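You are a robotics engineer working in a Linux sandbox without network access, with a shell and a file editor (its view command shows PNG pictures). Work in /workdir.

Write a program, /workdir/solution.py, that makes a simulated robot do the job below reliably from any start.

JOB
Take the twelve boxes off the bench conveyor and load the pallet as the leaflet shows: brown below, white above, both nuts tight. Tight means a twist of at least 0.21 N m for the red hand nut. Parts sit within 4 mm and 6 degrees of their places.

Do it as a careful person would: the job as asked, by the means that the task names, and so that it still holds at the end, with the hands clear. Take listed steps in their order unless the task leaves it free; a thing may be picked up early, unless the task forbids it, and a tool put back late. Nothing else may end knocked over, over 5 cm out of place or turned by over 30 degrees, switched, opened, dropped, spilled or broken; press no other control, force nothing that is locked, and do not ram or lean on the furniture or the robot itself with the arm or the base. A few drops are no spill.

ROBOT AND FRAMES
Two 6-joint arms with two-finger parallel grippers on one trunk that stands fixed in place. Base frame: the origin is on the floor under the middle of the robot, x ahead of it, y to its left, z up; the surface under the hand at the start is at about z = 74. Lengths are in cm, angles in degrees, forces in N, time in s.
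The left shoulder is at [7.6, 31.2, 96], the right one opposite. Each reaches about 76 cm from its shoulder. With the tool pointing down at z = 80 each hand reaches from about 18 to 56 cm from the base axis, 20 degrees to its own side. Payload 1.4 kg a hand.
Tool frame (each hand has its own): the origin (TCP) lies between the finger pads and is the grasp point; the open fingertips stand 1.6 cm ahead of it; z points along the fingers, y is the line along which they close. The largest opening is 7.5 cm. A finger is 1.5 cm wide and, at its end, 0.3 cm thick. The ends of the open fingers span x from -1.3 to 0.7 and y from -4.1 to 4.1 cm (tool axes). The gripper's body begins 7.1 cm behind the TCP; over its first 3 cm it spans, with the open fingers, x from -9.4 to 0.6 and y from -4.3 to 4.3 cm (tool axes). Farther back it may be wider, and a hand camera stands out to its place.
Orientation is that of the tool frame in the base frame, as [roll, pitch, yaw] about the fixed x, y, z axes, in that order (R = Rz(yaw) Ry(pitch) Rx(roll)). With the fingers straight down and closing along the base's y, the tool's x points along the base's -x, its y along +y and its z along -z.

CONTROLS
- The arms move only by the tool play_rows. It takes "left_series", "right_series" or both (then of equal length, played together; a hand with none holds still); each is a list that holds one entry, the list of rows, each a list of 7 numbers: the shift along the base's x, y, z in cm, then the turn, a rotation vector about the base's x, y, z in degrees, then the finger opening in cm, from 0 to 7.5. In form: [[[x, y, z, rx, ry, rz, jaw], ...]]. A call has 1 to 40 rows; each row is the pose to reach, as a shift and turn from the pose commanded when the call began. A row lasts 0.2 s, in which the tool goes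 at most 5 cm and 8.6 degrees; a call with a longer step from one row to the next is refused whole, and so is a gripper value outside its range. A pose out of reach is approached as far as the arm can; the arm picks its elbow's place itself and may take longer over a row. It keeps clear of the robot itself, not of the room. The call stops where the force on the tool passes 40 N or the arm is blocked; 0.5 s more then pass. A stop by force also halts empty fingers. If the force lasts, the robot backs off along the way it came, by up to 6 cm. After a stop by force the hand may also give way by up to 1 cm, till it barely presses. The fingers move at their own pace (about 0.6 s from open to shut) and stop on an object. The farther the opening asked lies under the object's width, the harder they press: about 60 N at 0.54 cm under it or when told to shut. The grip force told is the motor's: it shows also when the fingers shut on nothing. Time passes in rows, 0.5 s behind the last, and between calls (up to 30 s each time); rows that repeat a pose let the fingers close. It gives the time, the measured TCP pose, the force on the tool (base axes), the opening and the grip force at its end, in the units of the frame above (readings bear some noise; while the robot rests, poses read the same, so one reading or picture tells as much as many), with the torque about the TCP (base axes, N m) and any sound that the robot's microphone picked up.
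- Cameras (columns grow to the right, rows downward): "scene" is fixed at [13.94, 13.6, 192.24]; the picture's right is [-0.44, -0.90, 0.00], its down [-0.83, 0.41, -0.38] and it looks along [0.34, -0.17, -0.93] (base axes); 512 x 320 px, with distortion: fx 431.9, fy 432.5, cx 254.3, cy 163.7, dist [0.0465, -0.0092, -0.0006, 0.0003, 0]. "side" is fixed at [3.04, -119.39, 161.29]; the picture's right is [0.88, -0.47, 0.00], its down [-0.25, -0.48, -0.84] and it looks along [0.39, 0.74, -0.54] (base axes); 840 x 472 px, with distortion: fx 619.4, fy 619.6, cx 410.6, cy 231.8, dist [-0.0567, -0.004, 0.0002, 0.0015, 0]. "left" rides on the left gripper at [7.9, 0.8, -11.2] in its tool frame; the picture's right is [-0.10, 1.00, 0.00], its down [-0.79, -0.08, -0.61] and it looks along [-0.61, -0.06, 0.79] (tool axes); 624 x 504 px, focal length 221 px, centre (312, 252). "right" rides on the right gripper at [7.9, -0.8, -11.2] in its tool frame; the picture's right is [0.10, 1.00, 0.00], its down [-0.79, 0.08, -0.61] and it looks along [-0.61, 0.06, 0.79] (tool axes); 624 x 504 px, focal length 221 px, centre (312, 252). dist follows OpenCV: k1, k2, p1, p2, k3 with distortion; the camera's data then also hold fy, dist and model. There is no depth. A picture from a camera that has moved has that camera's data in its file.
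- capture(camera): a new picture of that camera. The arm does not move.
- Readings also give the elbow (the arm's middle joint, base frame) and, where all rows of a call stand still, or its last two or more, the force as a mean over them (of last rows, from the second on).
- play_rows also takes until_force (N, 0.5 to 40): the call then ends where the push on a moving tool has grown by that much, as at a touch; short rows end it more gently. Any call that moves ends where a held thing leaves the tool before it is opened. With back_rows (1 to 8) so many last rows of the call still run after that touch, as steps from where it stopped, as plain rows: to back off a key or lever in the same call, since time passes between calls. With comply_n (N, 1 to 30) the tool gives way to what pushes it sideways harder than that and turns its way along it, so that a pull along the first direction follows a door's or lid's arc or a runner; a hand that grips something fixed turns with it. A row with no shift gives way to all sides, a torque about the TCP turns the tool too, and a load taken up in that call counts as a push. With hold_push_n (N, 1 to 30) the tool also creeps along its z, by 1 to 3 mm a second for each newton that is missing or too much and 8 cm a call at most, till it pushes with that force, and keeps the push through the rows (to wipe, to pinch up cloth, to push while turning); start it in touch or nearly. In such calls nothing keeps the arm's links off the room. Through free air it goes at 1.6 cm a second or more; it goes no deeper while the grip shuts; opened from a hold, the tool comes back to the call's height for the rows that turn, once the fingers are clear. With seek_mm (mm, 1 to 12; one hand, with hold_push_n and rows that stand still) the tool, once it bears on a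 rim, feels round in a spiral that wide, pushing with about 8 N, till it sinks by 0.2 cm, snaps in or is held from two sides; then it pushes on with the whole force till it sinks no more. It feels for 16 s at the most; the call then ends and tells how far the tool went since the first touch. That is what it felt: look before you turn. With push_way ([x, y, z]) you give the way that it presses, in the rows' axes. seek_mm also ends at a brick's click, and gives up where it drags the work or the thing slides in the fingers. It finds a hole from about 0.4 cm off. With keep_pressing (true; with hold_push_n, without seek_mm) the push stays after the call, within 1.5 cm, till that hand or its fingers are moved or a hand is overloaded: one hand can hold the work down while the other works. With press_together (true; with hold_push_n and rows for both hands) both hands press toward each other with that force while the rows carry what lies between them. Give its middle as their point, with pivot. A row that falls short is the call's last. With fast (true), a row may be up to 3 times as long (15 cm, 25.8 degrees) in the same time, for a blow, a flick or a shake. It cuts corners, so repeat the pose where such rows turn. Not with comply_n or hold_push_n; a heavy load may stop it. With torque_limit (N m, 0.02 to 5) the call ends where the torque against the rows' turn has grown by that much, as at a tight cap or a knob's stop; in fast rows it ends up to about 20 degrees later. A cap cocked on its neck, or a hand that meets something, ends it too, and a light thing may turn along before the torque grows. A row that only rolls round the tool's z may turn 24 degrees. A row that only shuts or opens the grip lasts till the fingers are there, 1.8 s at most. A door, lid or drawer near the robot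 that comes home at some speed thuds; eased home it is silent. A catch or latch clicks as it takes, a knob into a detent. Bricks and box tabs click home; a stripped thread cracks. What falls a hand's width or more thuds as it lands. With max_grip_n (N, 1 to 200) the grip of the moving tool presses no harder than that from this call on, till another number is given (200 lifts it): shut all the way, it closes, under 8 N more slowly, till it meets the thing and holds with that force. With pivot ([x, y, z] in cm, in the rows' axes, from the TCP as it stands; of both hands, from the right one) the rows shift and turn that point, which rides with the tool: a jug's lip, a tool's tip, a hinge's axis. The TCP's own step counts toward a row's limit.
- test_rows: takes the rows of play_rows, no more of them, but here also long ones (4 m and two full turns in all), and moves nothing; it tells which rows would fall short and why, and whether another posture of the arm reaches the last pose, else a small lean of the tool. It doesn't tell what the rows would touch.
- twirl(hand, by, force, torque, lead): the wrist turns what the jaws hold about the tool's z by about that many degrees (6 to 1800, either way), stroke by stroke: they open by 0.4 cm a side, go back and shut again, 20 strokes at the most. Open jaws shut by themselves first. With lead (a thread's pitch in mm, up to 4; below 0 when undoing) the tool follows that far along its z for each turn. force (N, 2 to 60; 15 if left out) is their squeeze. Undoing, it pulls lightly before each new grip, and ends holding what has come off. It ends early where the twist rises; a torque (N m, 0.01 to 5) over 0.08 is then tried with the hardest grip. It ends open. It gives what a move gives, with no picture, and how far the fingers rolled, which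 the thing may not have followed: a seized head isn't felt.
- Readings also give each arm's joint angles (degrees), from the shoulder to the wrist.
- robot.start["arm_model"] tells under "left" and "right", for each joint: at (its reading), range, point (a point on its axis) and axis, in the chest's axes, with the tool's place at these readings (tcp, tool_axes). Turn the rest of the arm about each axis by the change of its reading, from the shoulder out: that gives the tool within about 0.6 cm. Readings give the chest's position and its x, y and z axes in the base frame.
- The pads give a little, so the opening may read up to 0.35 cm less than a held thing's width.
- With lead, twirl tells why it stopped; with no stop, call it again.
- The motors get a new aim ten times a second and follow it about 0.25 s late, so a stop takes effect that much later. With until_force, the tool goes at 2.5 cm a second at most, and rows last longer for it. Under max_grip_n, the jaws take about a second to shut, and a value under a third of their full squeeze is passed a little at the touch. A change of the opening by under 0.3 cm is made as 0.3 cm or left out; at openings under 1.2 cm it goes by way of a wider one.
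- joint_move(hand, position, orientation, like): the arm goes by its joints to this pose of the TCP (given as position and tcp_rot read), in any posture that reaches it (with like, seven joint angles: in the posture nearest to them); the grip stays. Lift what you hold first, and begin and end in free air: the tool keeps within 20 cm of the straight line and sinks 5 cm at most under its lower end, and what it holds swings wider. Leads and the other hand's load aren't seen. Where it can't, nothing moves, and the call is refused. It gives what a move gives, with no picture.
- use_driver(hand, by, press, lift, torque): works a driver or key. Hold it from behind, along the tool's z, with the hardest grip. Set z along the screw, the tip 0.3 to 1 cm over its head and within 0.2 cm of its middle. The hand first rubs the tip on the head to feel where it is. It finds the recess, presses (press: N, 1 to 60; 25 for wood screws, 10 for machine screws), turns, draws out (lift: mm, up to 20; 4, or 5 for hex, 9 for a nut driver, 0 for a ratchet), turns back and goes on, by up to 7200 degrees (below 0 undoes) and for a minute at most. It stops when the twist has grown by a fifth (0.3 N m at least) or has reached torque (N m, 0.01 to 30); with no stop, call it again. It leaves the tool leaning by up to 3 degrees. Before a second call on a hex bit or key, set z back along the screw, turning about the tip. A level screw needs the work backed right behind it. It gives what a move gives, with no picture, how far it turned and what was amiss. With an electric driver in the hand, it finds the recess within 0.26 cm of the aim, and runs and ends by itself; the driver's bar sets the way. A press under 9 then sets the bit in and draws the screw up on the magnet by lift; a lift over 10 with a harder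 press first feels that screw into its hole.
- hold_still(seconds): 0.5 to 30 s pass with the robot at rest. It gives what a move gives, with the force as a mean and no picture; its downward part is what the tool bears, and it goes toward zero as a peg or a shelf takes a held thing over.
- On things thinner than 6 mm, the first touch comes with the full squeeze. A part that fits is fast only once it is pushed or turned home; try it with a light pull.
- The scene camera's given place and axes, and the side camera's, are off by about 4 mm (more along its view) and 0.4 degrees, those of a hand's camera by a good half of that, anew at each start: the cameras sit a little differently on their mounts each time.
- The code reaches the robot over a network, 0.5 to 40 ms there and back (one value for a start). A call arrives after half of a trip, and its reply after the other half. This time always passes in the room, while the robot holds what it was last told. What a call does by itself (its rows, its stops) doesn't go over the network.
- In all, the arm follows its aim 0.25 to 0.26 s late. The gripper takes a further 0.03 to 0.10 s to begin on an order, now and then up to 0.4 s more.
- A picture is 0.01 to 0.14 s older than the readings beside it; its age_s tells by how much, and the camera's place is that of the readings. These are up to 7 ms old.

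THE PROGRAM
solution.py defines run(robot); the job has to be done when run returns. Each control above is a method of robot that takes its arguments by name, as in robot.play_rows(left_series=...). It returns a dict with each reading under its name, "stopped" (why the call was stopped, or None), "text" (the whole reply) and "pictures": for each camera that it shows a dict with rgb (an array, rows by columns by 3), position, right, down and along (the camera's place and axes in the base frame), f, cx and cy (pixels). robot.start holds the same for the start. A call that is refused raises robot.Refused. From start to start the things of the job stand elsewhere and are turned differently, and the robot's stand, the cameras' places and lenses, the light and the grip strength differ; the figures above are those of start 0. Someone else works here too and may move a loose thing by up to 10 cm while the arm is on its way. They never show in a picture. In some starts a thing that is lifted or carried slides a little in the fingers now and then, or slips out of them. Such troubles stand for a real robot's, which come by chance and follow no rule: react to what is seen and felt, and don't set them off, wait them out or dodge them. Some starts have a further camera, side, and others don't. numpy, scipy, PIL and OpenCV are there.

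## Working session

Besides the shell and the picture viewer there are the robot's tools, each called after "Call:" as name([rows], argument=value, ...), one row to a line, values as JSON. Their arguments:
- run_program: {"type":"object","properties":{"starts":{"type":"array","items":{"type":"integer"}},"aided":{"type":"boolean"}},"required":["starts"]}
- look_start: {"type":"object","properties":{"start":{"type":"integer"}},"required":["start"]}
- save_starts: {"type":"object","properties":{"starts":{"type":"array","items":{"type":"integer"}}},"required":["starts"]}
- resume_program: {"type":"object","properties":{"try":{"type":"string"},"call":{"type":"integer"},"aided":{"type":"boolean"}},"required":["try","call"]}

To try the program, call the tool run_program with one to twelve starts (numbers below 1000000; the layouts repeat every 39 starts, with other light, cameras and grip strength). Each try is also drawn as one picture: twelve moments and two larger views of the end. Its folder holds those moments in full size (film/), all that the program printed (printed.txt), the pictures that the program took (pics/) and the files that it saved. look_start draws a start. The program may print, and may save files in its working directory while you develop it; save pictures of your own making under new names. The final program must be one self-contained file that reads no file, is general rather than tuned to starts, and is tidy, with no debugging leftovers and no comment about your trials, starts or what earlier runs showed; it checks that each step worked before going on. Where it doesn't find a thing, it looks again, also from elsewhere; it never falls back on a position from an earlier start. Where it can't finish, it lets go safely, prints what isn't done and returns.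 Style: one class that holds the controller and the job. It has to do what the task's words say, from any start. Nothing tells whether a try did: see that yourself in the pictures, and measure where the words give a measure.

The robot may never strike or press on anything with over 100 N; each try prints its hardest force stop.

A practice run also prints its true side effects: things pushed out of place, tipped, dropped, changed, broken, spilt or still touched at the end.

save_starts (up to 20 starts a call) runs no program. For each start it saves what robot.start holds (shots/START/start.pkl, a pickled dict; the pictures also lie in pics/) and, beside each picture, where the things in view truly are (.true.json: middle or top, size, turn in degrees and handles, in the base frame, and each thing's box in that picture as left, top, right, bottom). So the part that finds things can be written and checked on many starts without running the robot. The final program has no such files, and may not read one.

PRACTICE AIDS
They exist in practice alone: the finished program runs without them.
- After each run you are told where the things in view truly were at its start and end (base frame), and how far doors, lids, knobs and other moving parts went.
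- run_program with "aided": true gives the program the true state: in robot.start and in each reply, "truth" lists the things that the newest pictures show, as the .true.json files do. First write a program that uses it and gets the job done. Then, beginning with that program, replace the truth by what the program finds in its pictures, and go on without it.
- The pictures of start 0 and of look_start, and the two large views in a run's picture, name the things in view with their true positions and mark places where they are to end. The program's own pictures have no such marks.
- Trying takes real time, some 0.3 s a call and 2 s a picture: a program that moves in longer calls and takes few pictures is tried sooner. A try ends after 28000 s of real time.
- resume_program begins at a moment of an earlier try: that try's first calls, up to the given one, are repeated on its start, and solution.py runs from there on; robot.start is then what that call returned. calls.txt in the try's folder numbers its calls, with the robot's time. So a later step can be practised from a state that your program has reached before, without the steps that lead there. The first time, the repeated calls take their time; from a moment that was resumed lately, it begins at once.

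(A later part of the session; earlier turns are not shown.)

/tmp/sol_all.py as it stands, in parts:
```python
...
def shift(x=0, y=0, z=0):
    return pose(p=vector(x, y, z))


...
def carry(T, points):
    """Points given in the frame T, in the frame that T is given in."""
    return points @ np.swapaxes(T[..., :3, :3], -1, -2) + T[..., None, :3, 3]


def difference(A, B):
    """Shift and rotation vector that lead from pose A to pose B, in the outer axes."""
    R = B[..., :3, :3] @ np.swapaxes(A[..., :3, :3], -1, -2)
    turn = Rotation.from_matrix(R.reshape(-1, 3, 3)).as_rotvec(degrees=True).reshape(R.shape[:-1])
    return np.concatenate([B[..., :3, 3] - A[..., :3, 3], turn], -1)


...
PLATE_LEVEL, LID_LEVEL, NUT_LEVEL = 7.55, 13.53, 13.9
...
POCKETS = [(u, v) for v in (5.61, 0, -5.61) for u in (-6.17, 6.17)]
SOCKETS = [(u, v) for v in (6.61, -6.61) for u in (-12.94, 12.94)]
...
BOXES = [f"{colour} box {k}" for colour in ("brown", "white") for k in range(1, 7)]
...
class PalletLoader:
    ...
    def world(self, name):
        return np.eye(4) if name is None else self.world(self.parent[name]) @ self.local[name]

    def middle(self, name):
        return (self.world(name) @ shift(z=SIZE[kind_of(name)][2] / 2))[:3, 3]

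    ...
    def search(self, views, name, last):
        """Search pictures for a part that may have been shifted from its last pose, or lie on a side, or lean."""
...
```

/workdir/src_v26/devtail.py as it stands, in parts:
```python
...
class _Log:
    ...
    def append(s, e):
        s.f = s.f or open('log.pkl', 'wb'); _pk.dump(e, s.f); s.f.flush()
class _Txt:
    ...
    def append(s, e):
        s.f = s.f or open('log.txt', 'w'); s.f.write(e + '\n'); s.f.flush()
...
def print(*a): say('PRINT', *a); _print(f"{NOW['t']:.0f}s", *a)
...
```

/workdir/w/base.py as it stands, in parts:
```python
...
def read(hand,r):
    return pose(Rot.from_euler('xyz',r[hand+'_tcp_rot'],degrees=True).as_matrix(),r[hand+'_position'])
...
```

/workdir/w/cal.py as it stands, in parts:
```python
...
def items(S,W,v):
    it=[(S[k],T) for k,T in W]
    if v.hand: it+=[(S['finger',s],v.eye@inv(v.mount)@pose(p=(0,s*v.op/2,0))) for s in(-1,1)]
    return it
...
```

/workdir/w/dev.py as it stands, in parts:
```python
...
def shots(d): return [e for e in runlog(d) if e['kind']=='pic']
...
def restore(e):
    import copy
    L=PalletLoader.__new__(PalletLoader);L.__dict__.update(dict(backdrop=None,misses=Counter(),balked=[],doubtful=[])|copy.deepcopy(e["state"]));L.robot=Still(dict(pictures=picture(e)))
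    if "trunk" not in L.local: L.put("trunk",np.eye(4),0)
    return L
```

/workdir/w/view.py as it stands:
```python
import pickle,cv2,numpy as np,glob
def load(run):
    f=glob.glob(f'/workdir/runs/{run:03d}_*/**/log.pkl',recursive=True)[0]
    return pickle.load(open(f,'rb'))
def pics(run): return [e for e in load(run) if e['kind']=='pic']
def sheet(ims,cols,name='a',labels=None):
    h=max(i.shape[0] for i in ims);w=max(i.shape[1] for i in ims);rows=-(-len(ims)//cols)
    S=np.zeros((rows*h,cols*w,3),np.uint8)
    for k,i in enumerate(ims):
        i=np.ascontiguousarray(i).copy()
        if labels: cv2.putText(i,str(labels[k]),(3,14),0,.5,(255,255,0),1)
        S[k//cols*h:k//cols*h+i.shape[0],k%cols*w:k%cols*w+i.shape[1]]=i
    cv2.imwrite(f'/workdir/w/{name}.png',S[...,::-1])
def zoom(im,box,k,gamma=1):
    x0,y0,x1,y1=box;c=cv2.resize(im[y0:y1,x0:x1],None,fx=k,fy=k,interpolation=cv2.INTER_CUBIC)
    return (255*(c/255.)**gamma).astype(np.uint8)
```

Call:
run_program(starts=[41,77,56,68,53,46,42,90,50,58], aided=true)

```text
start 41: the program ran to its end; ended at 1581 s after 871 calls; force stops 0; side effects: none; picture: runs/028_start41/film.png
truly, at the start (base frame, cm): transit pallet middle [59.5, -15.4, 81.8], turned -91.0 degrees; brown coupon box middle [37.3, 22.9, 81.7], turned -90.0 degrees; white coupon box middle [44.1, 22.9, 81.7], turned -82.0 degrees; white coupon box middle [50.4, 22.7, 81.7], turned -90.0 degrees; brown coupon box middle [56.4, 22.6, 81.7], turned -89.0 degrees; white coupon box middle [62.9, 23.1, 81.7], turned -89.0 degrees; brown coupon box middle [69.3, 22.8, 81.7], turned -91.0 degrees; white coupon box middle [37.9, 10.6, 81.7], turned -93.0 degrees; brown coupon box middle [44.7, 10.3, 81.7],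 turned -89.0 degrees; brown coupon box middle [50.1, 11.2, 81.7], turned -91.0 degrees; white coupon box middle [56.5, 10.9, 81.7], turned -90.0 degrees; brown coupon box middle [62.4, 10.8, 81.7], turned -91.0 degrees; white coupon box middle [69.6, 10.4, 81.7], turned -98.0 degrees; layer plate middle [41.4, -46.3, 75.8], turned -92.0 degrees; corner post middle [39.0, -2.7, 80.2], turned -90.0 degrees; corner post middle [39.0, -7.9, 80.2], turned -90.0 degrees
truly, at the end (base frame, cm): transit pallet middle [57.8, -15.6, 81.8], turned -90.0 degrees; brown coupon box middle [57.8, -9.6, 78.9], turned -91.0 degrees; white coupon box middle [58.0, -21.8, 84.7], turned -90.0 degrees; white coupon box middle [52.3, -9.5, 84.7], turned -90.0 degrees; brown coupon box middle [57.9, -21.8, 78.9], turned 90.0 degrees; white coupon box middle [63.6, -9.7, 84.7], turned 90.0 degrees; brown coupon box middle [52.3, -21.7, 78.9], turned 90.0 degrees; white coupon box middle [63.7, -21.7, 84.7], turned -90.0 degrees; brown coupon box middle [63.5, -9.4, 78.9], turned -90.0 degrees; brown coupon box middle [63.4, -21.9, 78.9], turned -90.0 degrees; white coupon box middle [57.9, -9.7, 84.7], turned -90.0 degrees; brown coupon box middle [52.3, -9.5, 78.9], turned -90.0 degrees; white coupon box middle [52.4, -22.0, 84.7], turned 90.0 degrees; layer plate middle [57.9, -15.7, 83.4], turned -90.0 degrees; corner post middle [51.3, -2.7, 81.9], turned -90.0 degrees; corner post middle [64.5, -2.8, 81.8], turned -90.0 degrees
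182s Trouble: the right arm was stopped: stopped in row 5 (right hand): the held thing left the tool; the commanded pose is now the measured one
479s Trouble: brown box 4 is not where it was
1301s nut 2 holds a twist of 0.54 N m
1551s nut 1 holds a twist of 0.52 N m
wall 2827 cpu 279 MB 214

start 77: the program ran to its end; ended at 1816 s after 945 calls; force stops 0; side effects: none; picture: runs/028_start77/film.png
truly, at the start (base frame, cm): transit pallet middle [58.7, -17.5, 81.8], turned -83.0 degrees; brown coupon box middle [37.3, 17.9, 81.7], turned -90.0 degrees; white coupon box middle [43.2, 18.3, 81.7], turned -86.0 degrees; white coupon box middle [49.7, 18.1, 81.7], turned -98.0 degrees; brown coupon box middle [56.5, 18.4, 81.7], turned -92.0 degrees; white coupon box middle [62.9, 18.1, 81.7], turned -89.0 degrees; brown coupon box middle [68.6, 17.9, 81.7], turned -88.0 degrees; white coupon box middle [37.3, 6.0, 81.7], turned -89.0 degrees; brown coupon box middle [43.6, 5.7, 81.7], turned -91.0 degrees; brown coupon box middle [50.1, 6.0, 81.7], turned -92.0 degrees; white coupon box middle [57.3, 5.6, 81.7], turned -90.0 degrees; brown coupon box middle [62.9, 6.2, 81.7], turned -90.0 degrees; white coupon box middle [69.1, 5.7, 81.7], turned -82.0 degrees; layer plate middle [42.4, -58.0, 75.8], turned 86.0 degrees; corner post middle [39.0, -7.7, 80.2], turned -90.0 degrees; corner post middle [39.0, -12.9, 80.2], turned -90.0 degrees
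truly, at the end (base frame, cm): transit pallet middle [58.5, -17.4, 81.8], turned -88.0 degrees; brown coupon box middle [58.4, -11.3, 78.9], turned -88.0 degrees; white coupon box middle [64.1, -11.3, 84.7], turned -88.0 degrees; white coupon box middle [52.9, -11.6, 84.7], turned -88.0 degrees; brown coupon box middle [58.6, -23.6, 78.9], turned -88.0 degrees; white coupon box middle [64.4, -23.3, 84.7], turned 91.0 degrees; brown coupon box middle [53.3, -23.6, 78.9], turned -88.0 degrees; white coupon box middle [58.5, -11.4, 84.7], turned -89.0 degrees; brown coupon box middle [63.9, -11.1, 78.9], turned -88.0 degrees; brown coupon box middle [64.4, -23.4, 78.9], turned -88.0 degrees; white coupon box middle [58.8, -23.7, 84.7], turned -89.0 degrees; brown coupon box middle [52.7, -11.5, 78.9], turned -88.0 degrees; white coupon box middle [53.1, -23.8, 84.7], turned -88.0 degrees; layer plate middle [58.5, -17.4, 83.4], turned 92.0 degrees; corner post middle [51.4, -4.7, 81.9], turned -88.0 degrees; corner post middle [64.6, -4.2, 81.9], turned -88.0 degrees
90s Trouble: nut 2 is not where it was
137s Trouble: the right arm was stopped: stopped in row 1 (right hand): the held thing left the tool; the commanded pose is now the measured one
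380s Trouble: something is in the way of the right fingers
488s Trouble: brown box 2 is not where it was
869s Trouble: white box 6 is not where it was
1578s nut 1 holds a twist of 0.42 N m
1783s nut 2 holds a twist of 0.57 N m
wall 3202 cpu 413 MB 214

start 56: the program ran to its end; ended at 1470 s after 803 calls; force stops 0; side effects: none; picture: runs/028_start56/film.png
truly, at the start (base frame, cm): transit pallet middle [54.8, -9.0, 81.8], turned -92.0 degrees; brown coupon box middle [32.4, 28.8, 81.7], turned -89.0 degrees; white coupon box middle [39.0, 28.4, 81.7], turned -85.0 degrees; white coupon box middle [45.5, 28.5, 81.7], turned -91.0 degrees; brown coupon box middle [51.3, 27.8, 81.7], turned -84.0 degrees; white coupon box middle [57.9, 28.1, 81.7], turned -89.0 degrees; brown coupon box middle [64.7, 28.7, 81.7], turned -95.0 degrees; white coupon box middle [32.4, 15.7, 81.7], turned -83.0 degrees; brown coupon box middle [38.7, 16.2, 81.7], turned -89.0 degrees; brown coupon box middle [45.5, 16.0, 81.7], turned -87.0 degrees; white coupon box middle [51.2, 15.8, 81.7], turned -91.0 degrees; brown coupon box middle [58.2, 15.6, 81.7], turned -98.0 degrees; white coupon box middle [65.1, 16.3, 81.7], turned -87.0 degrees; layer plate middle [35.7, -44.8, 75.8], turned -96.0 degrees; corner post middle [34.0, 2.3, 80.2], turned -90.0 degrees; corner post middle [34.0, -2.9, 80.2], turned -90.0 degrees
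truly, at the end (base frame, cm): transit pallet middle [53.6, -9.6, 81.8], turned -95.0 degrees; brown coupon box middle [59.7, -4.0, 78.9], turned -95.0 degrees; white coupon box middle [53.1, -15.8, 84.7], turned 85.0 degrees; white coupon box middle [48.6, -3.1, 84.7], turned -95.0 degrees; brown coupon box middle [54.1, -3.4, 78.9], turned 85.0 degrees; white coupon box middle [59.6, -4.2, 84.7], turned 85.0 degrees; brown coupon box middle [47.7, -15.1, 78.9], turned 85.0 degrees; white coupon box middle [58.6, -16.4, 84.7], turned -95.0 degrees; brown coupon box middle [58.8, -16.1, 78.9], turned -95.0 degrees; brown coupon box middle [53.2, -15.8, 78.9], turned -95.0 degrees; white coupon box middle [54.1, -3.6, 84.7], turned -95.0 degrees; brown coupon box middle [48.4, -3.0, 78.9], turned -95.0 degrees; white coupon box middle [47.5, -15.2, 84.7], turned -95.0 degrees; layer plate middle [53.6, -9.6, 83.4], turned -95.0 degrees; corner post middle [61.4, 2.7, 81.8], turned -5.0 degrees; corner post middle [48.2, 3.9, 81.9], turned -95.0 degrees
402s Trouble: plate is not where it was
691s Trouble: post 1 cannot be placed as it is held
1194s nut 1 holds a twist of 0.46 N m
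1438s nut 2 holds a twist of 0.64 N m
wall 2673 cpu 251 MB 225

start 68: the program ran to its end; ended at 1474 s after 808 calls; force stops 0; side effects: none; picture: runs/028_start68/film.png
truly, at the start (base frame, cm): transit pallet middle [51.7, -15.6, 81.8], turned -91.0 degrees; brown coupon box middle [32.3, 22.9, 81.7], turned -90.0 degrees; white coupon box middle [38.2, 23.4, 81.7], turned -88.0 degrees; white coupon box middle [45.1, 23.1, 81.7], turned -89.0 degrees; brown coupon box middle [52.4, 22.8, 81.7], turned -89.0 degrees; white coupon box middle [58.6, 23.5, 81.7], turned -89.0 degrees; brown coupon box middle [64.4, 23.7, 81.7], turned -96.0 degrees; white coupon box middle [32.3, 11.0, 81.7], turned -89.0 degrees; brown coupon box middle [38.4, 11.6, 81.7], turned -93.0 degrees; brown coupon box middle [45.1, 11.2, 81.7], turned -91.0 degrees; white coupon box middle [52.0, 11.0, 81.7], turned -89.0 degrees; brown coupon box middle [58.4, 11.0, 81.7], turned -93.0 degrees; white coupon box middle [64.4, 11.4, 81.7], turned -89.0 degrees; layer plate middle [36.8, -44.3, 75.8], turned -84.0 degrees; corner post middle [34.0, -2.7, 80.2], turned -90.0 degrees; corner post middle [34.0, -7.9, 80.2], turned -90.0 degrees
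truly, at the end (base frame, cm): transit pallet middle [48.9, -16.5, 81.8], turned -97.0 degrees; brown coupon box middle [48.1, -22.6, 78.9], turned -97.0 degrees; white coupon box middle [48.3, -22.7, 84.7], turned -97.0 degrees; white coupon box middle [44.3, -9.6, 84.7], turned -97.0 degrees; brown coupon box middle [49.8, -10.6, 78.9], turned -97.0 degrees; white coupon box middle [55.4, -11.3, 84.7], turned 83.0 degrees; brown coupon box middle [42.6, -22.1, 78.9], turned -97.0 degrees; white coupon box middle [53.9, -23.2, 84.7], turned -97.0 degrees; brown coupon box middle [55.2, -11.1, 78.9], turned -97.0 degrees; brown coupon box middle [53.8, -23.4, 78.9], turned -97.0 degrees; white coupon box middle [49.9, -10.6, 84.7], turned -97.0 degrees; brown coupon box middle [44.3, -9.9, 78.9], turned -97.0 degrees; white coupon box middle [42.7, -22.1, 84.7], turned -98.0 degrees; layer plate middle [49.0, -16.5, 83.4], turned -97.0 degrees; corner post middle [57.1, -4.5, 81.8], turned 173.0 degrees; corner post middle [44.0, -2.9, 81.9], turned -97.0 degrees
560s Trouble: white box 2 is not where it was
613s Trouble: white box 3 is not where it was
1235s nut 2 holds a twist of 0.61 N m
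1466s nut 1 holds a twist of 0.49 N m
wall 2605 cpu 255 MB 243

start 53: the program ran to its end; ended at 1525 s after 861 calls; force stops 0; side effects: none; picture: runs/028_start53/film.png
truly, at the start (base frame, cm): transit pallet middle [56.7, -9.7, 81.8], turned -91.0 degrees; brown coupon box middle [38.0, 28.0, 81.7], turned -89.0 degrees; white coupon box middle [43.7, 28.0, 81.7], turned -89.0 degrees; white coupon box middle [50.4, 29.4, 81.9], turned -86.0 degrees; brown coupon box middle [56.5, 28.2, 81.7], turned -91.0 degrees; white coupon box middle [62.9, 28.1, 81.7], turned -89.0 degrees; brown coupon box middle [69.1, 28.1, 81.7], turned -87.0 degrees; white coupon box middle [37.7, 16.3, 81.7], turned -86.0 degrees; brown coupon box middle [43.7, 16.2, 81.7], turned -89.0 degrees; brown coupon box middle [49.3, 15.5, 81.7], turned -91.0 degrees; white coupon box middle [57.1, 16.0, 81.7], turned -93.0 degrees; brown coupon box middle [63.1, 15.9, 81.7], turned -84.0 degrees; white coupon box middle [68.9, 15.6, 81.7], turned -90.0 degrees; layer plate middle [42.5, -39.8, 75.8], turned -89.0 degrees; corner post middle [39.0, 2.3, 80.2], turned -90.0 degrees; corner post middle [39.0, -2.9, 80.2], turned -90.0 degrees
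truly, at the end (base frame, cm): transit pallet middle [56.3, -10.1, 81.8], turned -94.0 degrees; brown coupon box middle [62.4, -4.4, 78.9], turned -94.0 degrees; white coupon box middle [55.7, -16.4, 84.7], turned -94.0 degrees; white coupon box middle [51.1, -3.8, 84.7], turned -95.0 degrees; brown coupon box middle [56.0, -16.4, 78.9], turned 86.0 degrees; white coupon box middle [61.4, -16.8, 84.7], turned 85.0 degrees; brown coupon box middle [50.4, -15.7, 78.9], turned -95.0 degrees; white coupon box middle [56.8, -4.2, 84.7], turned -95.0 degrees; brown coupon box middle [61.6, -16.7, 78.9], turned -94.0 degrees; brown coupon box middle [56.6, -4.0, 78.9], turned -94.0 degrees; white coupon box middle [62.3, -4.6, 84.7], turned -95.0 degrees; brown coupon box middle [51.3, -3.6, 78.9], turned -94.0 degrees; white coupon box middle [50.2, -16.0, 84.7], turned -94.0 degrees; layer plate middle [56.2, -10.2, 83.4], turned -94.0 degrees; corner post middle [63.9, 2.2, 81.9], turned -4.0 degrees; corner post middle [50.7, 3.2, 81.8], turned 176.0 degrees
304s Trouble: the left arm was stopped: stopped in row 5 (left hand): the held thing left the tool; the commanded pose is now the measured one
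1281s nut 1 holds a twist of 0.52 N m
1494s nut 2 holds a twist of 0.42 N m
wall 2748 cpu 256 MB 238

start 46: the program ran to its end; ended at 1524 s after 891 calls; force stops 0; side effects: none; picture: runs/028_start46/film.png
truly, at the start (base frame, cm): transit pallet middle [58.2, -15.1, 81.8], turned -102.0 degrees; brown coupon box middle [37.3, 22.9, 81.7], turned -90.0 degrees; white coupon box middle [43.3, 23.0, 81.7], turned -90.0 degrees; white coupon box middle [50.0, 23.0, 81.7], turned -88.0 degrees; brown coupon box middle [56.5, 23.2, 81.7], turned -91.0 degrees; white coupon box middle [62.7, 23.8, 81.7], turned -90.0 degrees; brown coupon box middle [68.3, 23.3, 81.7], turned -92.0 degrees; white coupon box middle [37.9, 11.2, 81.7], turned -94.0 degrees; brown coupon box middle [43.7, 11.2, 81.7], turned -89.0 degrees; brown coupon box middle [50.1, 11.2, 81.7], turned -91.0 degrees; white coupon box middle [56.4, 10.2, 81.7], turned -89.0 degrees; brown coupon box middle [62.7, 11.7, 81.7], turned -93.0 degrees; white coupon box middle [69.1, 11.7, 81.7], turned -91.0 degrees; layer plate middle [42.3, -47.2, 75.8], turned -89.0 degrees; corner post middle [39.0, -2.7, 80.2], turned -90.0 degrees; corner post middle [39.0, -7.9, 80.2], turned -90.0 degrees
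truly, at the end (base frame, cm): transit pallet middle [56.5, -17.5, 81.8], turned -104.0 degrees; brown coupon box middle [57.9, -11.6, 78.9], turned -104.0 degrees; white coupon box middle [55.2, -23.4, 84.7], turned -104.0 degrees; white coupon box middle [52.8, -10.4, 84.7], turned -104.0 degrees; brown coupon box middle [55.1, -23.6, 78.9], turned 76.0 degrees; white coupon box middle [60.6, -25.0, 84.7], turned 76.0 degrees; brown coupon box middle [49.6, -22.1, 78.9], turned 75.0 degrees; white coupon box middle [63.6, -13.1, 84.7], turned -104.0 degrees; brown coupon box middle [63.4, -12.9, 78.9], turned -103.0 degrees; brown coupon box middle [60.6, -24.7, 78.9], turned -104.0 degrees; white coupon box middle [58.2, -11.6, 84.7], turned -104.0 degrees; brown coupon box middle [52.7, -10.1, 78.9], turned -104.0 degrees; white coupon box middle [49.8, -22.3, 84.7], turned -104.0 degrees; layer plate middle [56.6, -17.6, 83.4], turned -104.0 degrees; corner post middle [53.1, -3.4, 81.9], turned -104.0 degrees; corner post middle [66.0, -6.5, 81.8], turned -103.0 degrees
204s Trouble: the right arm was stopped: stopped in row 1 (right hand): the held thing left the tool; the commanded pose is now the measured one
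1240s nut 2 holds a twist of 0.50 N m
1494s nut 1 holds a twist of 0.55 N m
wall 2663 cpu 226 MB 228

start 42: the program ran to its end; ended at 1440 s after 787 calls; force stops 0; side effects: none; picture: runs/028_start42/film.png
truly, at the start (base frame, cm): transit pallet middle [56.0, -7.8, 81.8], turned 112.0 degrees; brown coupon box middle [37.3, 27.9, 81.7], turned -90.0 degrees; white coupon box middle [43.7, 28.0, 81.7], turned -89.0 degrees; white coupon box middle [50.1, 28.1, 81.7], turned -89.0 degrees; brown coupon box middle [56.5, 28.2, 81.7], turned -91.0 degrees; white coupon box middle [61.8, 28.8, 81.7], turned -88.0 degrees; brown coupon box middle [69.9, 28.2, 81.7], turned -84.0 degrees; white coupon box middle [37.4, 15.6, 81.7], turned -91.0 degrees; brown coupon box middle [43.7, 16.2, 81.7], turned -89.0 degrees; brown coupon box middle [49.2, 16.6, 81.7], turned -89.0 degrees; white coupon box middle [57.6, 15.9, 81.7], turned -91.0 degrees; brown coupon box middle [62.9, 16.2, 81.7], turned -90.0 degrees; white coupon box middle [69.3, 16.3, 81.7], turned -95.0 degrees; layer plate middle [43.4, -42.9, 75.8], turned -92.0 degrees; corner post middle [39.0, 2.3, 80.2], turned -90.0 degrees; corner post middle [39.0, -2.9, 80.2], turned -90.0 degrees
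truly, at the end (base frame, cm): transit pallet middle [55.7, -7.7, 81.8], turned 98.0 degrees; brown coupon box middle [60.3, -0.9, 78.9], turned -82.0 degrees; white coupon box middle [54.8, -1.4, 84.7], turned -82.0 degrees; white coupon box middle [49.3, -2.4, 84.7], turned -82.0 degrees; brown coupon box middle [56.6, -13.9, 78.9], turned 98.0 degrees; white coupon box middle [61.8, -12.9, 84.7], turned 98.0 degrees; brown coupon box middle [51.1, -14.5, 78.9], turned -82.0 degrees; white coupon box middle [56.3, -13.8, 84.7], turned -82.0 degrees; brown coupon box middle [62.2, -13.0, 78.9], turned -82.0 degrees; brown coupon box middle [54.8, -1.5, 78.9], turned -82.0 degrees; white coupon box middle [60.1, -0.8, 84.7], turned 98.0 degrees; brown coupon box middle [49.3, -2.5, 78.9], turned -82.0 degrees; white coupon box middle [50.9, -14.6, 84.7], turned -81.0 degrees; layer plate middle [55.6, -7.7, 83.4], turned -82.0 degrees; corner post middle [60.4, 6.1, 81.8], turned -82.0 degrees; corner post middle [47.4, 4.2, 81.9], turned -171.0 degrees
654s Trouble: post 1 is not where it was
1199s nut 1 holds a twist of 0.57 N m
1409s nut 2 holds a twist of 0.52 N m
wall 2656 cpu 217 MB 206

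start 90: the program ran to its end; ended at 1562 s after 870 calls; force stops 0; side effects: none; picture: runs/028_start90/film.png
truly, at the start (base frame, cm): transit pallet middle [54.1, -8.1, 81.8], turned -85.0 degrees; brown coupon box middle [32.0, 28.1, 81.7], turned -88.0 degrees; white coupon box middle [38.2, 28.8, 81.7], turned -87.0 degrees; white coupon box middle [44.2, 28.2, 81.7], turned -97.0 degrees; brown coupon box middle [51.5, 28.2, 81.7], turned -91.0 degrees; white coupon box middle [58.7, 28.1, 81.7], turned -93.0 degrees; brown coupon box middle [64.3, 27.8, 81.7], turned -91.0 degrees; white coupon box middle [32.3, 16.0, 81.7], turned -89.0 degrees; brown coupon box middle [38.2, 15.7, 81.7], turned -86.0 degrees; brown coupon box middle [44.8, 15.1, 81.7], turned -90.0 degrees; white coupon box middle [50.9, 15.4, 81.7], turned -93.0 degrees; brown coupon box middle [57.9, 16.2, 81.7], turned -90.0 degrees; white coupon box middle [64.6, 15.5, 81.7], turned -94.0 degrees; layer plate middle [36.4, -43.6, 75.8], turned -86.0 degrees; corner post middle [34.0, 2.3, 80.2], turned -90.0 degrees; corner post middle [34.0, -2.9, 80.2], turned -90.0 degrees
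truly, at the end (base frame, cm): transit pallet middle [53.6, -8.0, 81.8], turned -81.0 degrees; brown coupon box middle [54.6, -14.0, 78.9], turned -81.0 degrees; white coupon box middle [54.7, -13.8, 84.7], turned -81.0 degrees; white coupon box middle [47.2, -2.7, 84.7], turned 100.0 degrees; brown coupon box middle [58.1, -1.0, 78.9], turned -80.0 degrees; white coupon box middle [58.3, -0.8, 84.7], turned -80.0 degrees; brown coupon box middle [49.2, -15.0, 78.9], turned -81.0 degrees; white coupon box middle [60.2, -13.0, 84.7], turned -80.0 degrees; brown coupon box middle [60.3, -13.2, 78.9], turned -81.0 degrees; brown coupon box middle [52.6, -1.9, 78.9], turned -80.0 degrees; white coupon box middle [52.6, -1.8, 84.7], turned -81.0 degrees; brown coupon box middle [47.1, -2.9, 78.9], turned -80.0 degrees; white coupon box middle [49.1, -15.0, 84.7], turned -81.0 degrees; layer plate middle [53.6, -7.8, 83.4], turned -81.0 degrees; corner post middle [57.9, 5.9, 81.8], turned -81.0 degrees; corner post middle [44.9, 3.7, 81.9], turned -81.0 degrees
275s Trouble: the left arm was stopped: stopped in row 5 (left hand): the held thing left the tool; the commanded pose is now the measured one
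444s Trouble: the right arm was stopped: stopped in row 5 (right hand): the held thing left the tool; the commanded pose is now the measured one
1024s Trouble: nut 2 is not where it was
1324s nut 2 holds a twist of 0.56 N m
1530s nut 1 holds a twist of 0.44 N m
wall 2904 cpu 291 MB 227

start 50: the program ran to its end; ended at 1454 s after 779 calls; force stops 0; side effects: none; picture: runs/028_start50/film.png
truly, at the start (base frame, cm): transit pallet middle [56.7, -4.6, 81.8], turned -88.0 degrees; brown coupon box middle [32.3, 32.9, 81.7], turned -90.0 degrees; white coupon box middle [38.7, 33.0, 81.7], turned -83.0 degrees; white coupon box middle [45.1, 33.1, 81.7], turned -89.0 degrees; brown coupon box middle [51.2, 32.7, 81.7], turned -98.0 degrees; white coupon box middle [58.4, 33.4, 81.7], turned -87.0 degrees; brown coupon box middle [64.8, 33.1, 81.7], turned -93.0 degrees; white coupon box middle [32.3, 20.1, 81.7], turned -89.0 degrees; brown coupon box middle [38.0, 20.3, 81.7], turned -87.0 degrees; brown coupon box middle [45.1, 21.2, 81.7], turned -91.0 degrees; white coupon box middle [52.5, 20.9, 81.7], turned -88.0 degrees; brown coupon box middle [57.9, 21.2, 81.7], turned -90.0 degrees; white coupon box middle [65.3, 20.5, 81.7], turned -87.0 degrees; layer plate middle [35.3, -34.3, 75.8], turned -88.0 degrees; corner post middle [34.0, 7.3, 80.2], turned -90.0 degrees; corner post middle [34.0, 2.1, 80.2], turned -90.0 degrees
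truly, at the end (base frame, cm): transit pallet middle [55.5, -4.0, 81.8], turned -82.0 degrees; brown coupon box middle [56.5, -10.1, 78.9], turned 98.0 degrees; white coupon box middle [56.4, -9.9, 84.7], turned -82.0 degrees; white coupon box middle [49.2, 1.4, 84.7], turned 98.0 degrees; brown coupon box middle [54.7, 2.2, 78.9], turned 98.0 degrees; white coupon box middle [60.2, 3.1, 84.7], turned -82.0 degrees; brown coupon box middle [51.0, -10.8, 78.9], turned 98.0 degrees; white coupon box middle [62.0, -9.3, 84.7], turned -82.0 degrees; brown coupon box middle [62.1, -9.4, 78.9], turned -82.0 degrees; brown coupon box middle [60.2, 2.8, 78.9], turned 98.0 degrees; white coupon box middle [54.5, 2.3, 84.7], turned -82.0 degrees; brown coupon box middle [49.0, 1.4, 78.9], turned -82.0 degrees; white coupon box middle [50.9, -10.7, 84.7], turned -82.0 degrees; layer plate middle [55.5, -3.9, 83.4], turned -82.0 degrees; corner post middle [60.2, 9.7, 81.9], turned -81.0 degrees; corner post middle [47.2, 7.9, 81.8], turned -82.0 degrees
67s Trouble: nut 2 is not where it was
219s Trouble: something is in the way of the right fingers
1209s nut 1 holds a twist of 0.60 N m
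1422s nut 2 holds a twist of 0.45 N m
wall 2607 cpu 244 MB 223

start 58: the program ran to its end; ended at 1573 s after 870 calls; force stops 0; side effects: none; picture: runs/028_start58/film.png
truly, at the start (base frame, cm): transit pallet middle [61.2, -20.3, 81.8], turned -86.0 degrees; brown coupon box middle [37.3, 17.9, 81.7], turned -90.0 degrees; white coupon box middle [43.9, 18.5, 81.7], turned -86.0 degrees; white coupon box middle [50.1, 18.1, 81.7], turned -89.0 degrees; brown coupon box middle [55.3, 18.1, 81.7], turned -90.0 degrees; white coupon box middle [63.7, 18.8, 81.7], turned -92.0 degrees; brown coupon box middle [69.3, 17.8, 81.7], turned -91.0 degrees; white coupon box middle [37.3, 6.0, 81.7], turned -89.0 degrees; brown coupon box middle [42.7, 6.1, 81.7], turned -88.0 degrees; brown coupon box middle [50.7, 5.8, 81.7], turned -84.0 degrees; white coupon box middle [56.5, 5.9, 81.7], turned -90.0 degrees; brown coupon box middle [64.0, 5.4, 81.7], turned -90.0 degrees; white coupon box middle [69.8, 6.0, 81.7], turned -82.0 degrees; layer plate middle [43.3, -52.4, 75.8], turned -79.0 degrees; corner post middle [39.0, -7.7, 80.2], turned -90.0 degrees; corner post middle [39.0, -12.9, 80.2], turned -90.0 degrees
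truly, at the end (base frame, cm): transit pallet middle [58.7, -20.5, 81.8], turned -94.0 degrees; brown coupon box middle [63.7, -27.1, 78.9], turned -94.0 degrees; white coupon box middle [59.3, -14.5, 84.7], turned -94.0 degrees; white coupon box middle [53.5, -14.1, 84.7], turned -93.0 degrees; brown coupon box middle [58.4, -26.5, 78.9], turned -94.0 degrees; white coupon box middle [64.7, -14.8, 84.7], turned -93.0 degrees; brown coupon box middle [52.8, -26.3, 78.9], turned -94.0 degrees; white coupon box middle [63.8, -26.9, 84.7], turned -94.0 degrees; brown coupon box middle [64.7, -14.8, 78.9], turned -93.0 degrees; brown coupon box middle [59.1, -14.5, 78.9], turned -94.0 degrees; white coupon box middle [58.4, -26.8, 84.7], turned -94.0 degrees; brown coupon box middle [53.5, -14.0, 78.9], turned -93.0 degrees; white coupon box middle [52.9, -26.4, 84.7], turned -94.0 degrees; layer plate middle [58.8, -20.5, 83.4], turned -94.0 degrees; corner post middle [52.9, -7.2, 81.9], turned -94.0 degrees; corner post middle [66.1, -8.1, 81.8], turned -94.0 degrees
325s Trouble: brown box 5 cannot be placed as it is held
463s Trouble: brown box 3 cannot be placed as it is held
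1337s nut 2 holds a twist of 0.49 N m
1544s nut 1 holds a twist of 0.46 N m
wall 2849 cpu 286 MB 224
```

```bash
cd /workdir/w; cat > t64.py <<'E'
# end offsets of boxes from their places, in a pallet frame fitted to pallet middle + brown boxes + posts
from dev import *
for d in sys.argv[1:]:
    tr=shots(d)[-1]['truth'];g=lambda k:[t for t in tr if k in t['name']];z=lambda t:t['centre'][0]+1j*t['centre'][1]
    p=g('pallet')[0];r=np.exp(1j*np.radians(p['yaw']));P=np.array(POCKETS)@[1,1j];Q=np.array(SOCKETS)@[1,1j]
    near=lambda t,A:A[np.abs((z(t)-z(p))/r-A).argmin()]
    s=sum((z(t)-z(p))*np.conj(near(t,A))*w for k,A,w in(('brown',P,1),('post',Q,3)) for t in g(k));r=s/abs(s)
    o=lambda k,A:np.array([abs((z(t)-z(p))/r-near(t,A)) for t in g(k)])*10
    print(d,'brown',o('brown',P).max().round(1),'white',np.sort(o('white',P)).round(1),'plate',o('plate',np.zeros(1)).round(1),'posts',o('post',Q).round(1),[t.get('tilt') for t in g('post')])
E
python t64.py $(ls ../runs | grep ^028_) 026_start3 026_start16 026_start51 026_start17 026_start7
```

```text
028_start41 brown 1.7 white [1.3 2.4 2.8 2.8 3.5 3.6] plate [1.4] posts [0.9 1. ] [0, 0]
028_start42 brown 1.3 white [0.3 1.2 1.9 2.7 2.8 3.4] plate [1.] posts [0.6 0.7] [0, 0]
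028_start46 brown 2.1 white [1.8 2.1 2.5 2.6 3.3 3.7] plate [1.4] posts [0.5 0.2] [0, 0]
028_start50 brown 2.1 white [0.9 1.4 2.1 2.1 2.1 2.4] plate [1.] posts [0.5 0.6] [0, 0]
028_start53 brown 2.2 white [1.3 1.8 2.  2.4 2.5 2.9] plate [1.4] posts [1.1 1. ] [0, 0]
028_start56 brown 2.8 white [0.6 0.7 1.5 1.5 1.6 2.8] plate [0.] posts [0.7 0.5] [0, 0]
028_start58 brown 2.2 white [1.  1.2 1.6 1.7 2.2 2.6] plate [1.] posts [0.5 0.9] [0, 0]
028_start68 brown 3.0 white [1.9 2.  2.3 2.5 2.7 3.1] plate [1.] posts [0.1 0.7] [0, 0]
028_start77 brown 2.5 white [0.3 0.9 1.5 2.8 2.8 3.5] plate [0.] posts [0.2 0.3] [0, 0]
028_start90 brown 1.4 white [0.3 1.3 1.4 2.4 2.7 2.9] plate [2.] posts [0.4 0.6] [0, 0]
026_start3 brown 1.8 white [0.2 1.3 1.8 2.1 2.4 2.5] plate [1.] posts [0.5 0.4] [0, 0]
026_start16 brown 2.0 white [0.7 1.6 1.7 1.8 2.  3. ] plate [1.4] posts [0.2 1. ] [0, 0]
026_start51 brown 1.5 white [0.6 1.7 2.2 2.7 2.8 3.4] plate [1.4] posts [0.9 0.4] [0, 0]
026_start17 brown 2.5 white [0.4 0.7 0.8 1.5 1.7 1.8] plate [1.] posts [0.7 1.3] [0, 0]
026_start7 brown 1.6 white [1.1 1.4 1.8 2.4 2.8 3. ] plate [2.2] posts [0.8 0.8] [0, 0]
```

View /workdir/runs/028_start56/film.png

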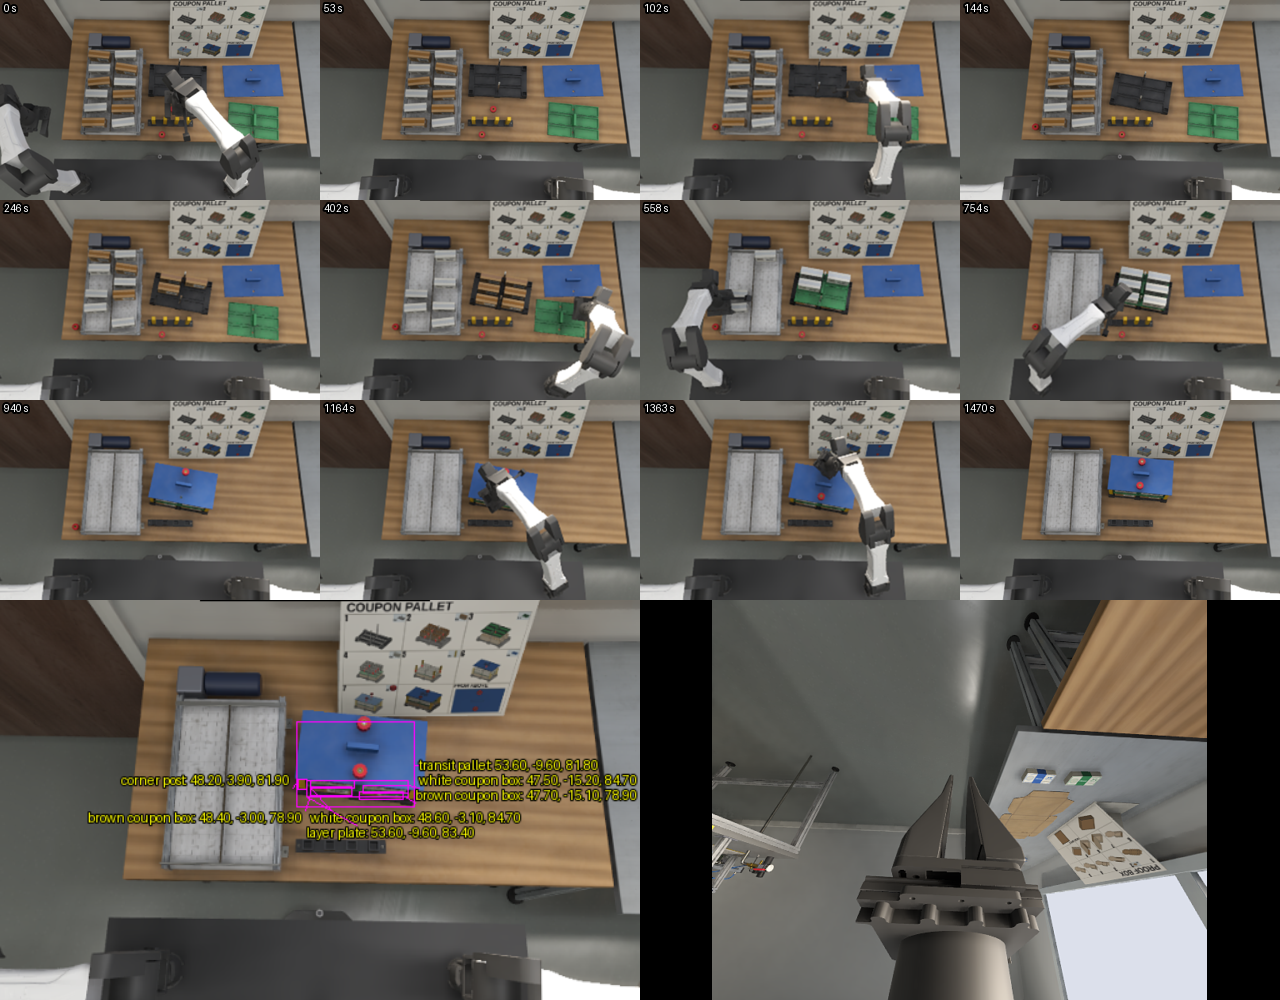

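```bash
cd /workdir/w; cat > t65.py <<'E'
# true offsets (base axes, mm) of seated things: right after loading and at the end
from dev import *
import re,collections
z=lambda t:t['centre'][0]+1j*t['centre'][1]
P=np.array(POCKETS)@[1,1j];Q=np.array(SOCKETS)@[1,1j]
R=collections.defaultdict(list)
for d in sys.argv[1:]:
    sh=shots(d);txt=open(f'../runs/{d}/log.txt').read()
    n=int(re.search(r'#(\d+) DONE load the white',txt).group(1));row=[]
    for when,e in (('loaded',[e for e in sh if e['n']>n][0]),('end',sh[-1])):
        L=restore(e);Pm,Tm=L.world('pallet'),L.world('plate')
        if when=='loaded':
            row.append(('plate model',difference(Pm@shift(z=PLATE_LEVEL),Tm)[[0,1,5]]*(10,10,1)))
            for b in BOXES:
                par=Pm if 'brown' in b else Tm;c=L.middle(b)[:2];o=c-carry(par,np.c_[POCKETS,np.zeros(6)])[:,:2];R[b[:5]+' model'].append(o[norm(o,axis=1).argmin()]*10)
                if 'white' in b: o=c-carry(Pm,np.c_[POCKETS,np.zeros(6)])[:,:2];R['white/pallet model'].append(o[norm(o,axis=1).argmin()]*10)
        tr=e['truth'];g=lambda k:[t for t in tr if k in t['name']]
        if not g('pallet') or len(g('white'))<6: continue
        p=z(g('pallet')[0]);m={k:(np.mean([z(t) for t in g(k)])-p)*10 for k in('brown','plate','white')}
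        for k,v in m.items(): R[k+' mean '+when].append((v.real,v.imag))
        row.append((when,np.array([m['plate'].real,m['plate'].imag])))
    print(d,*[f'{a} {b}' for a,b in row])
    hand=None
    for l in txt.split('\n'):
        if m:=re.search(r'MOVE (\w+) (\w+).*-> (\w+)',l): hand=m.groups()
        for k in ('settled','down','sits True'):
            if (m:=re.search(k+r' \[(.*?)\]',l)) and hand[2]!='None': R[f'{hand[1]} {hand[0]} {k}'].append(np.array(m.group(1).split(),float)[[0,1,2]]*10)
for k in sorted(R):
    if 'nut' not in k and 'post' not in k: print(k,len(R[k]),np.mean(R[k],0).round(1),np.std(R[k],0).round(1))
E
python t65.py $(ls ../runs | grep ^028_)
```

```text
028_start41 plate model [ 1.16 -1.01  0.16] loaded [ 1. -1.] end [ 1. -1.]
028_start42 plate model [ 0.53 -0.16 -0.42] loaded [0. 0.] end [-1.  0.]
028_start46 plate model [-0.53 -0.59  0.38] loaded [-1.  0.] end [ 1. -1.]
028_start50 plate model [ 0.38  0.55 -0.03] loaded [0. 1.] end [0. 1.]
028_start53 plate model [-1.15 -1.47  0.01] loaded [-2. -1.] end [-1. -1.]
028_start56 plate model [-1.04 -0.91 -0.08] loaded [-2. -1.] end [0. 0.]
028_start58 plate model [ 0.94 -0.23  0.04] loaded [ 0. -1.] end [1. 0.]
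028_start68 plate model [ 0.98 -0.41  0.04] loaded [ 1. -1.] end [1. 0.]
028_start77 plate model [ 0.56 -0.76 -0.12] loaded [ 1. -1.] end [0. 0.]
028_start90 plate model [1.57 1.19 0.03] loaded [2. 1.] end [0. 2.]
brown left down 31 [ 1.1 -0.9  0.7] [0.9 0.9 1.6]
brown left settled 31 [-0.   0.6 11.1] [1.  0.8 1.4]
brown left sits True 28 [ 0.2 -1.1 -0.4] [0.8 0.9 0.2]
brown mean end 10 [ 0.5 -0.2] [0.3 0.4]
brown mean loaded 10 [ 0.5 -0.4] [0.4 0.5]
brown model 60 [ 0.6 -0.3] [0.8 0.9]
brown right down 35 [1.2 0.3 1.1] [0.9 1.1 1.9]
brown right settled 35 [ 0.1 -0.2 11.4] [1.  0.9 1.4]
brown right sits True 32 [ 0.9  0.5 -0.5] [0.7 0.8 0.3]
lid right down 10 [ 0.2  0.2 12. ] [0.5 0.6 0.7]
lid right settled 10 [ 0.2 -0.3 25.7] [0.8 0.6 1. ]
lid right sits True 10 [-0.2  0.1  0.9] [0.7 0.9 0.4]
plate mean end 10 [ 0.2 -0. ] [0.7 0.9]
plate mean loaded 10 [ 0.  -0.4] [1.3 0.8]
plate right down 14 [ 1.1 -0.  73.1] [1.8 1.  5.3]
plate right settled 14 [ 0.4 -0.  86. ] [1.5 0.6 1.2]
plate right sits True 10 [-0.3 -0.2  0.7] [0.8 0.6 0.2]
white left down 37 [ 1.4 -1.2  1.6] [1.3 1.8 2.8]
white left settled 37 [ 0.2  0.3 11.3] [1.  1.6 1.7]
white left sits True 28 [ 0.3 -1.1 -0.6] [0.7 1.  0.3]
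white mean end 10 [ 0.6 -0.5] [1.1 1.2]
white mean loaded 10 [ 0.6 -0.8] [1.1 1. ]
white model 60 [ 0.6 -0.2] [0.8 0.9]
white right down 36 [1.1 0.5 0.6] [0.6 1.2 1.7]
white right settled 36 [ 0.4 -0.1 11.6] [1.1 0.8 1.5]
white right sits True 32 [ 0.8  0.2 -0.6] [0.7 1.  0.3]
white/pallet model 60 [ 1.  -0.6] [1.1 1.2]
```

```bash
cd /workdir/w; sed "s/if 'nut' not in k and 'post' not in k/if 'nut' in k or 'post' in k/" t65.py > t65b.py; python t65b.py $(ls ../runs | grep ^028_) | tail -12; for d in $(ls ../runs | grep ^028_); do awk -v d=$d '/MOVE/{if(n>1)printf "%s:%s x%d; ", nm,id,n; n=0; nm=$4" "$5; id=$2} / down /{n++} END{print d}' ../runs/$d/log.txt; done; grep -h -B4 "Trouble" ../runs/028_start{41,77,68,42,50}/log.txt | sed 's/brown box /b/g; s/white box /w/g; s/\.0,/,/g; s/   */ /g; s/\[ /[/g; s/ \]/]/g; s/\([[ -]\)0\./\1./g' | grep -E "MOVE|look|Trouble|grip|REFIT|REAL" | cut -c1-140
```

```text
nut left down 1 [ 0.3 -1.3  7.4] [0. 0. 0.]
nut left settled 1 [-0.8  1.1 13.6] [0. 0. 0.]
nut left sits True 1 [0.  0.5 1. ] [0. 0. 0.]
nut right down 22 [1.  0.3 3.8] [1.  0.7 3.4]
nut right settled 22 [-0.  -0.  15.2] [0.7 0.9 1.2]
nut right sits True 19 [0.1 0.  0.8] [0.4 0.3 0.2]
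post left down 16 [0.3 0.1 9.2] [0.7 0.9 4.2]
post left settled 16 [-0.2 -0.1 21.8] [0.7 0.8 1.4]
post left sits True 15 [0.2 1.1 0.8] [0.4 1.1 0.4]
post right down 27 [ 0.5 -0.1  7.6] [1.3 0.8 3.3]
post right settled 27 [ 0.1 -0.  21.9] [0.9 0.6 1.1]
post right sits True 25 [ 0.5 -0.  -0. ] [0.9 0.8 0.5]
right brown:#124 x2; right white:#350 x3; 028_start41
028_start42
right brown:#99 x2; right brown:#146 x2; right white:#367 x3; right nut:#532 x2; 028_start46
left brown:#67 x2; 028_start50
left white:#383 x2; 028_start53
028_start56
028_start58
right plate:#205 x4; left white:#373 x2; left post:#429 x2; 028_start68
right post:#523 x2; 028_start77
left brown:#67 x2; left brown:#103 x2; right plate:#243 x2; left white:#319 x7; 028_start90
174 #92 look {'b3': [203, .71]} bad []
178 #93 at grip [-.04 . -.05 .15 -.01 .08]
182 #95 PRINT Trouble: the right arm was stopped: stopped in row 5 (right hand): the held thing left the tool; the commanded pose is now the
479 #237 look {'b4': [167, .0]} bad ['b4']
479 #237 REFIT b4 .29 [. . . . . .]
479 #237 PRINT Trouble: b4 is not where it was
90 #33 look {'nut 2': [48, .13]} bad ['nut 2']
90 #33 REFIT nut 2 .13 [. . . . . .]
90 #33 PRINT Trouble: nut 2 is not where it was
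137 #53 PRINT Trouble: the right arm was stopped: stopped in row 1 (right hand): the held thing left the tool; the commanded pose is now the
360 #173 MOVE right b2 [43.56 5.78] -> pallet [6.17 .] cost 4.2 grip [-1.53 . 4.43] [.41 . -.91] pitch .0 open 5.8
375 #177 look {'b2': [172, .39]} bad []
375 #177 REFIT b2 .39 [. . . . . .]
379 #178 at grip [1.08 .13 .72 .67 -2.57 -.49]
380 #179 PRINT Trouble: something is in the way of the right fingers
488 #206 look {'b2': [98, .1]} bad ['b2']
488 #206 REFIT b2 .12 [. . . . . .]
488 #206 PRINT Trouble: b2 is not where it was
853 #380 MOVE right w6 [46.66 5.92] -> plate [-6.17 5.61] cost 9.11 grip [-4.01 . 4.31] [.64 . -.77] pitch .0 open 5.8
869 #384 look {'w6': [133, .06]} bad ['w6', 'w3']
869 #384 REFIT w6 .06 [. . . . . .]
869 #384 PRINT Trouble: w6 is not where it was
544 #307 MOVE right w2 [38.65 22.75] -> plate [-6.17 .] cost 8.65 grip [1.79 . 4.24] [-.74 . -.67] pitch .0 open 5.8
560 #311 look {'w2': [142, .27]} bad ['w2']
560 #311 REFIT w2 .28 [. . . . . .]
560 #311 PRINT Trouble: w2 is not where it was
601 #325 MOVE right w3 [45.59 22.52] -> plate [-6.17 .] cost 10.76 grip [4.09 . 4.24] [-.74 . -.67] pitch .0 open 5.8
613 #327 look {'w3': [104, .06]} bad ['w3']
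613 #327 REFIT w3 .06 [. . . . . .]
613 #327 PRINT Trouble: w3 is not where it was
642 #332 MOVE left post 1 [38.72 2.55] -> pallet [-12.94 6.61] cost 5.77 grip [-.59 . 10.14] [.74 . -.67] pitch .0 open 3.8
654 #336 look {'post 1': [93, .15]} bad ['post 2', 'post 1']
654 #336 REFIT post 1 .18 [. . . . . .]
654 #336 PRINT Trouble: post 1 is not where it was
54 #19 MOVE right nut 2 [44.49 -11.64] -> None [32. -50.29] cost 11.31 grip [. .33 2.1] [. -.41 -.91] pitch .0 open 5.28
67 #21 look {'nut 2': [47, .0]} bad ['plate', 'nut 2']
67 #21 REFIT nut 2 .0 [. . . . . .]
67 #21 PRINT Trouble: nut 2 is not where it was
198 #86 MOVE right b1 [38.21 20.47] -> pallet [6.17 5.61] cost 14.75 grip [2.82 . 5.18] [-.53 . -.85] pitch .0 open 4.2
214 #90 look {'b1': [152, .36]} bad []
214 #90 REFIT b1 .37 [. . . . . .]
218 #91 at grip [.5 .95 1.83 2.56 -2.09 .14]
219 #92 PRINT Trouble: something is in the way of the right fingers
```

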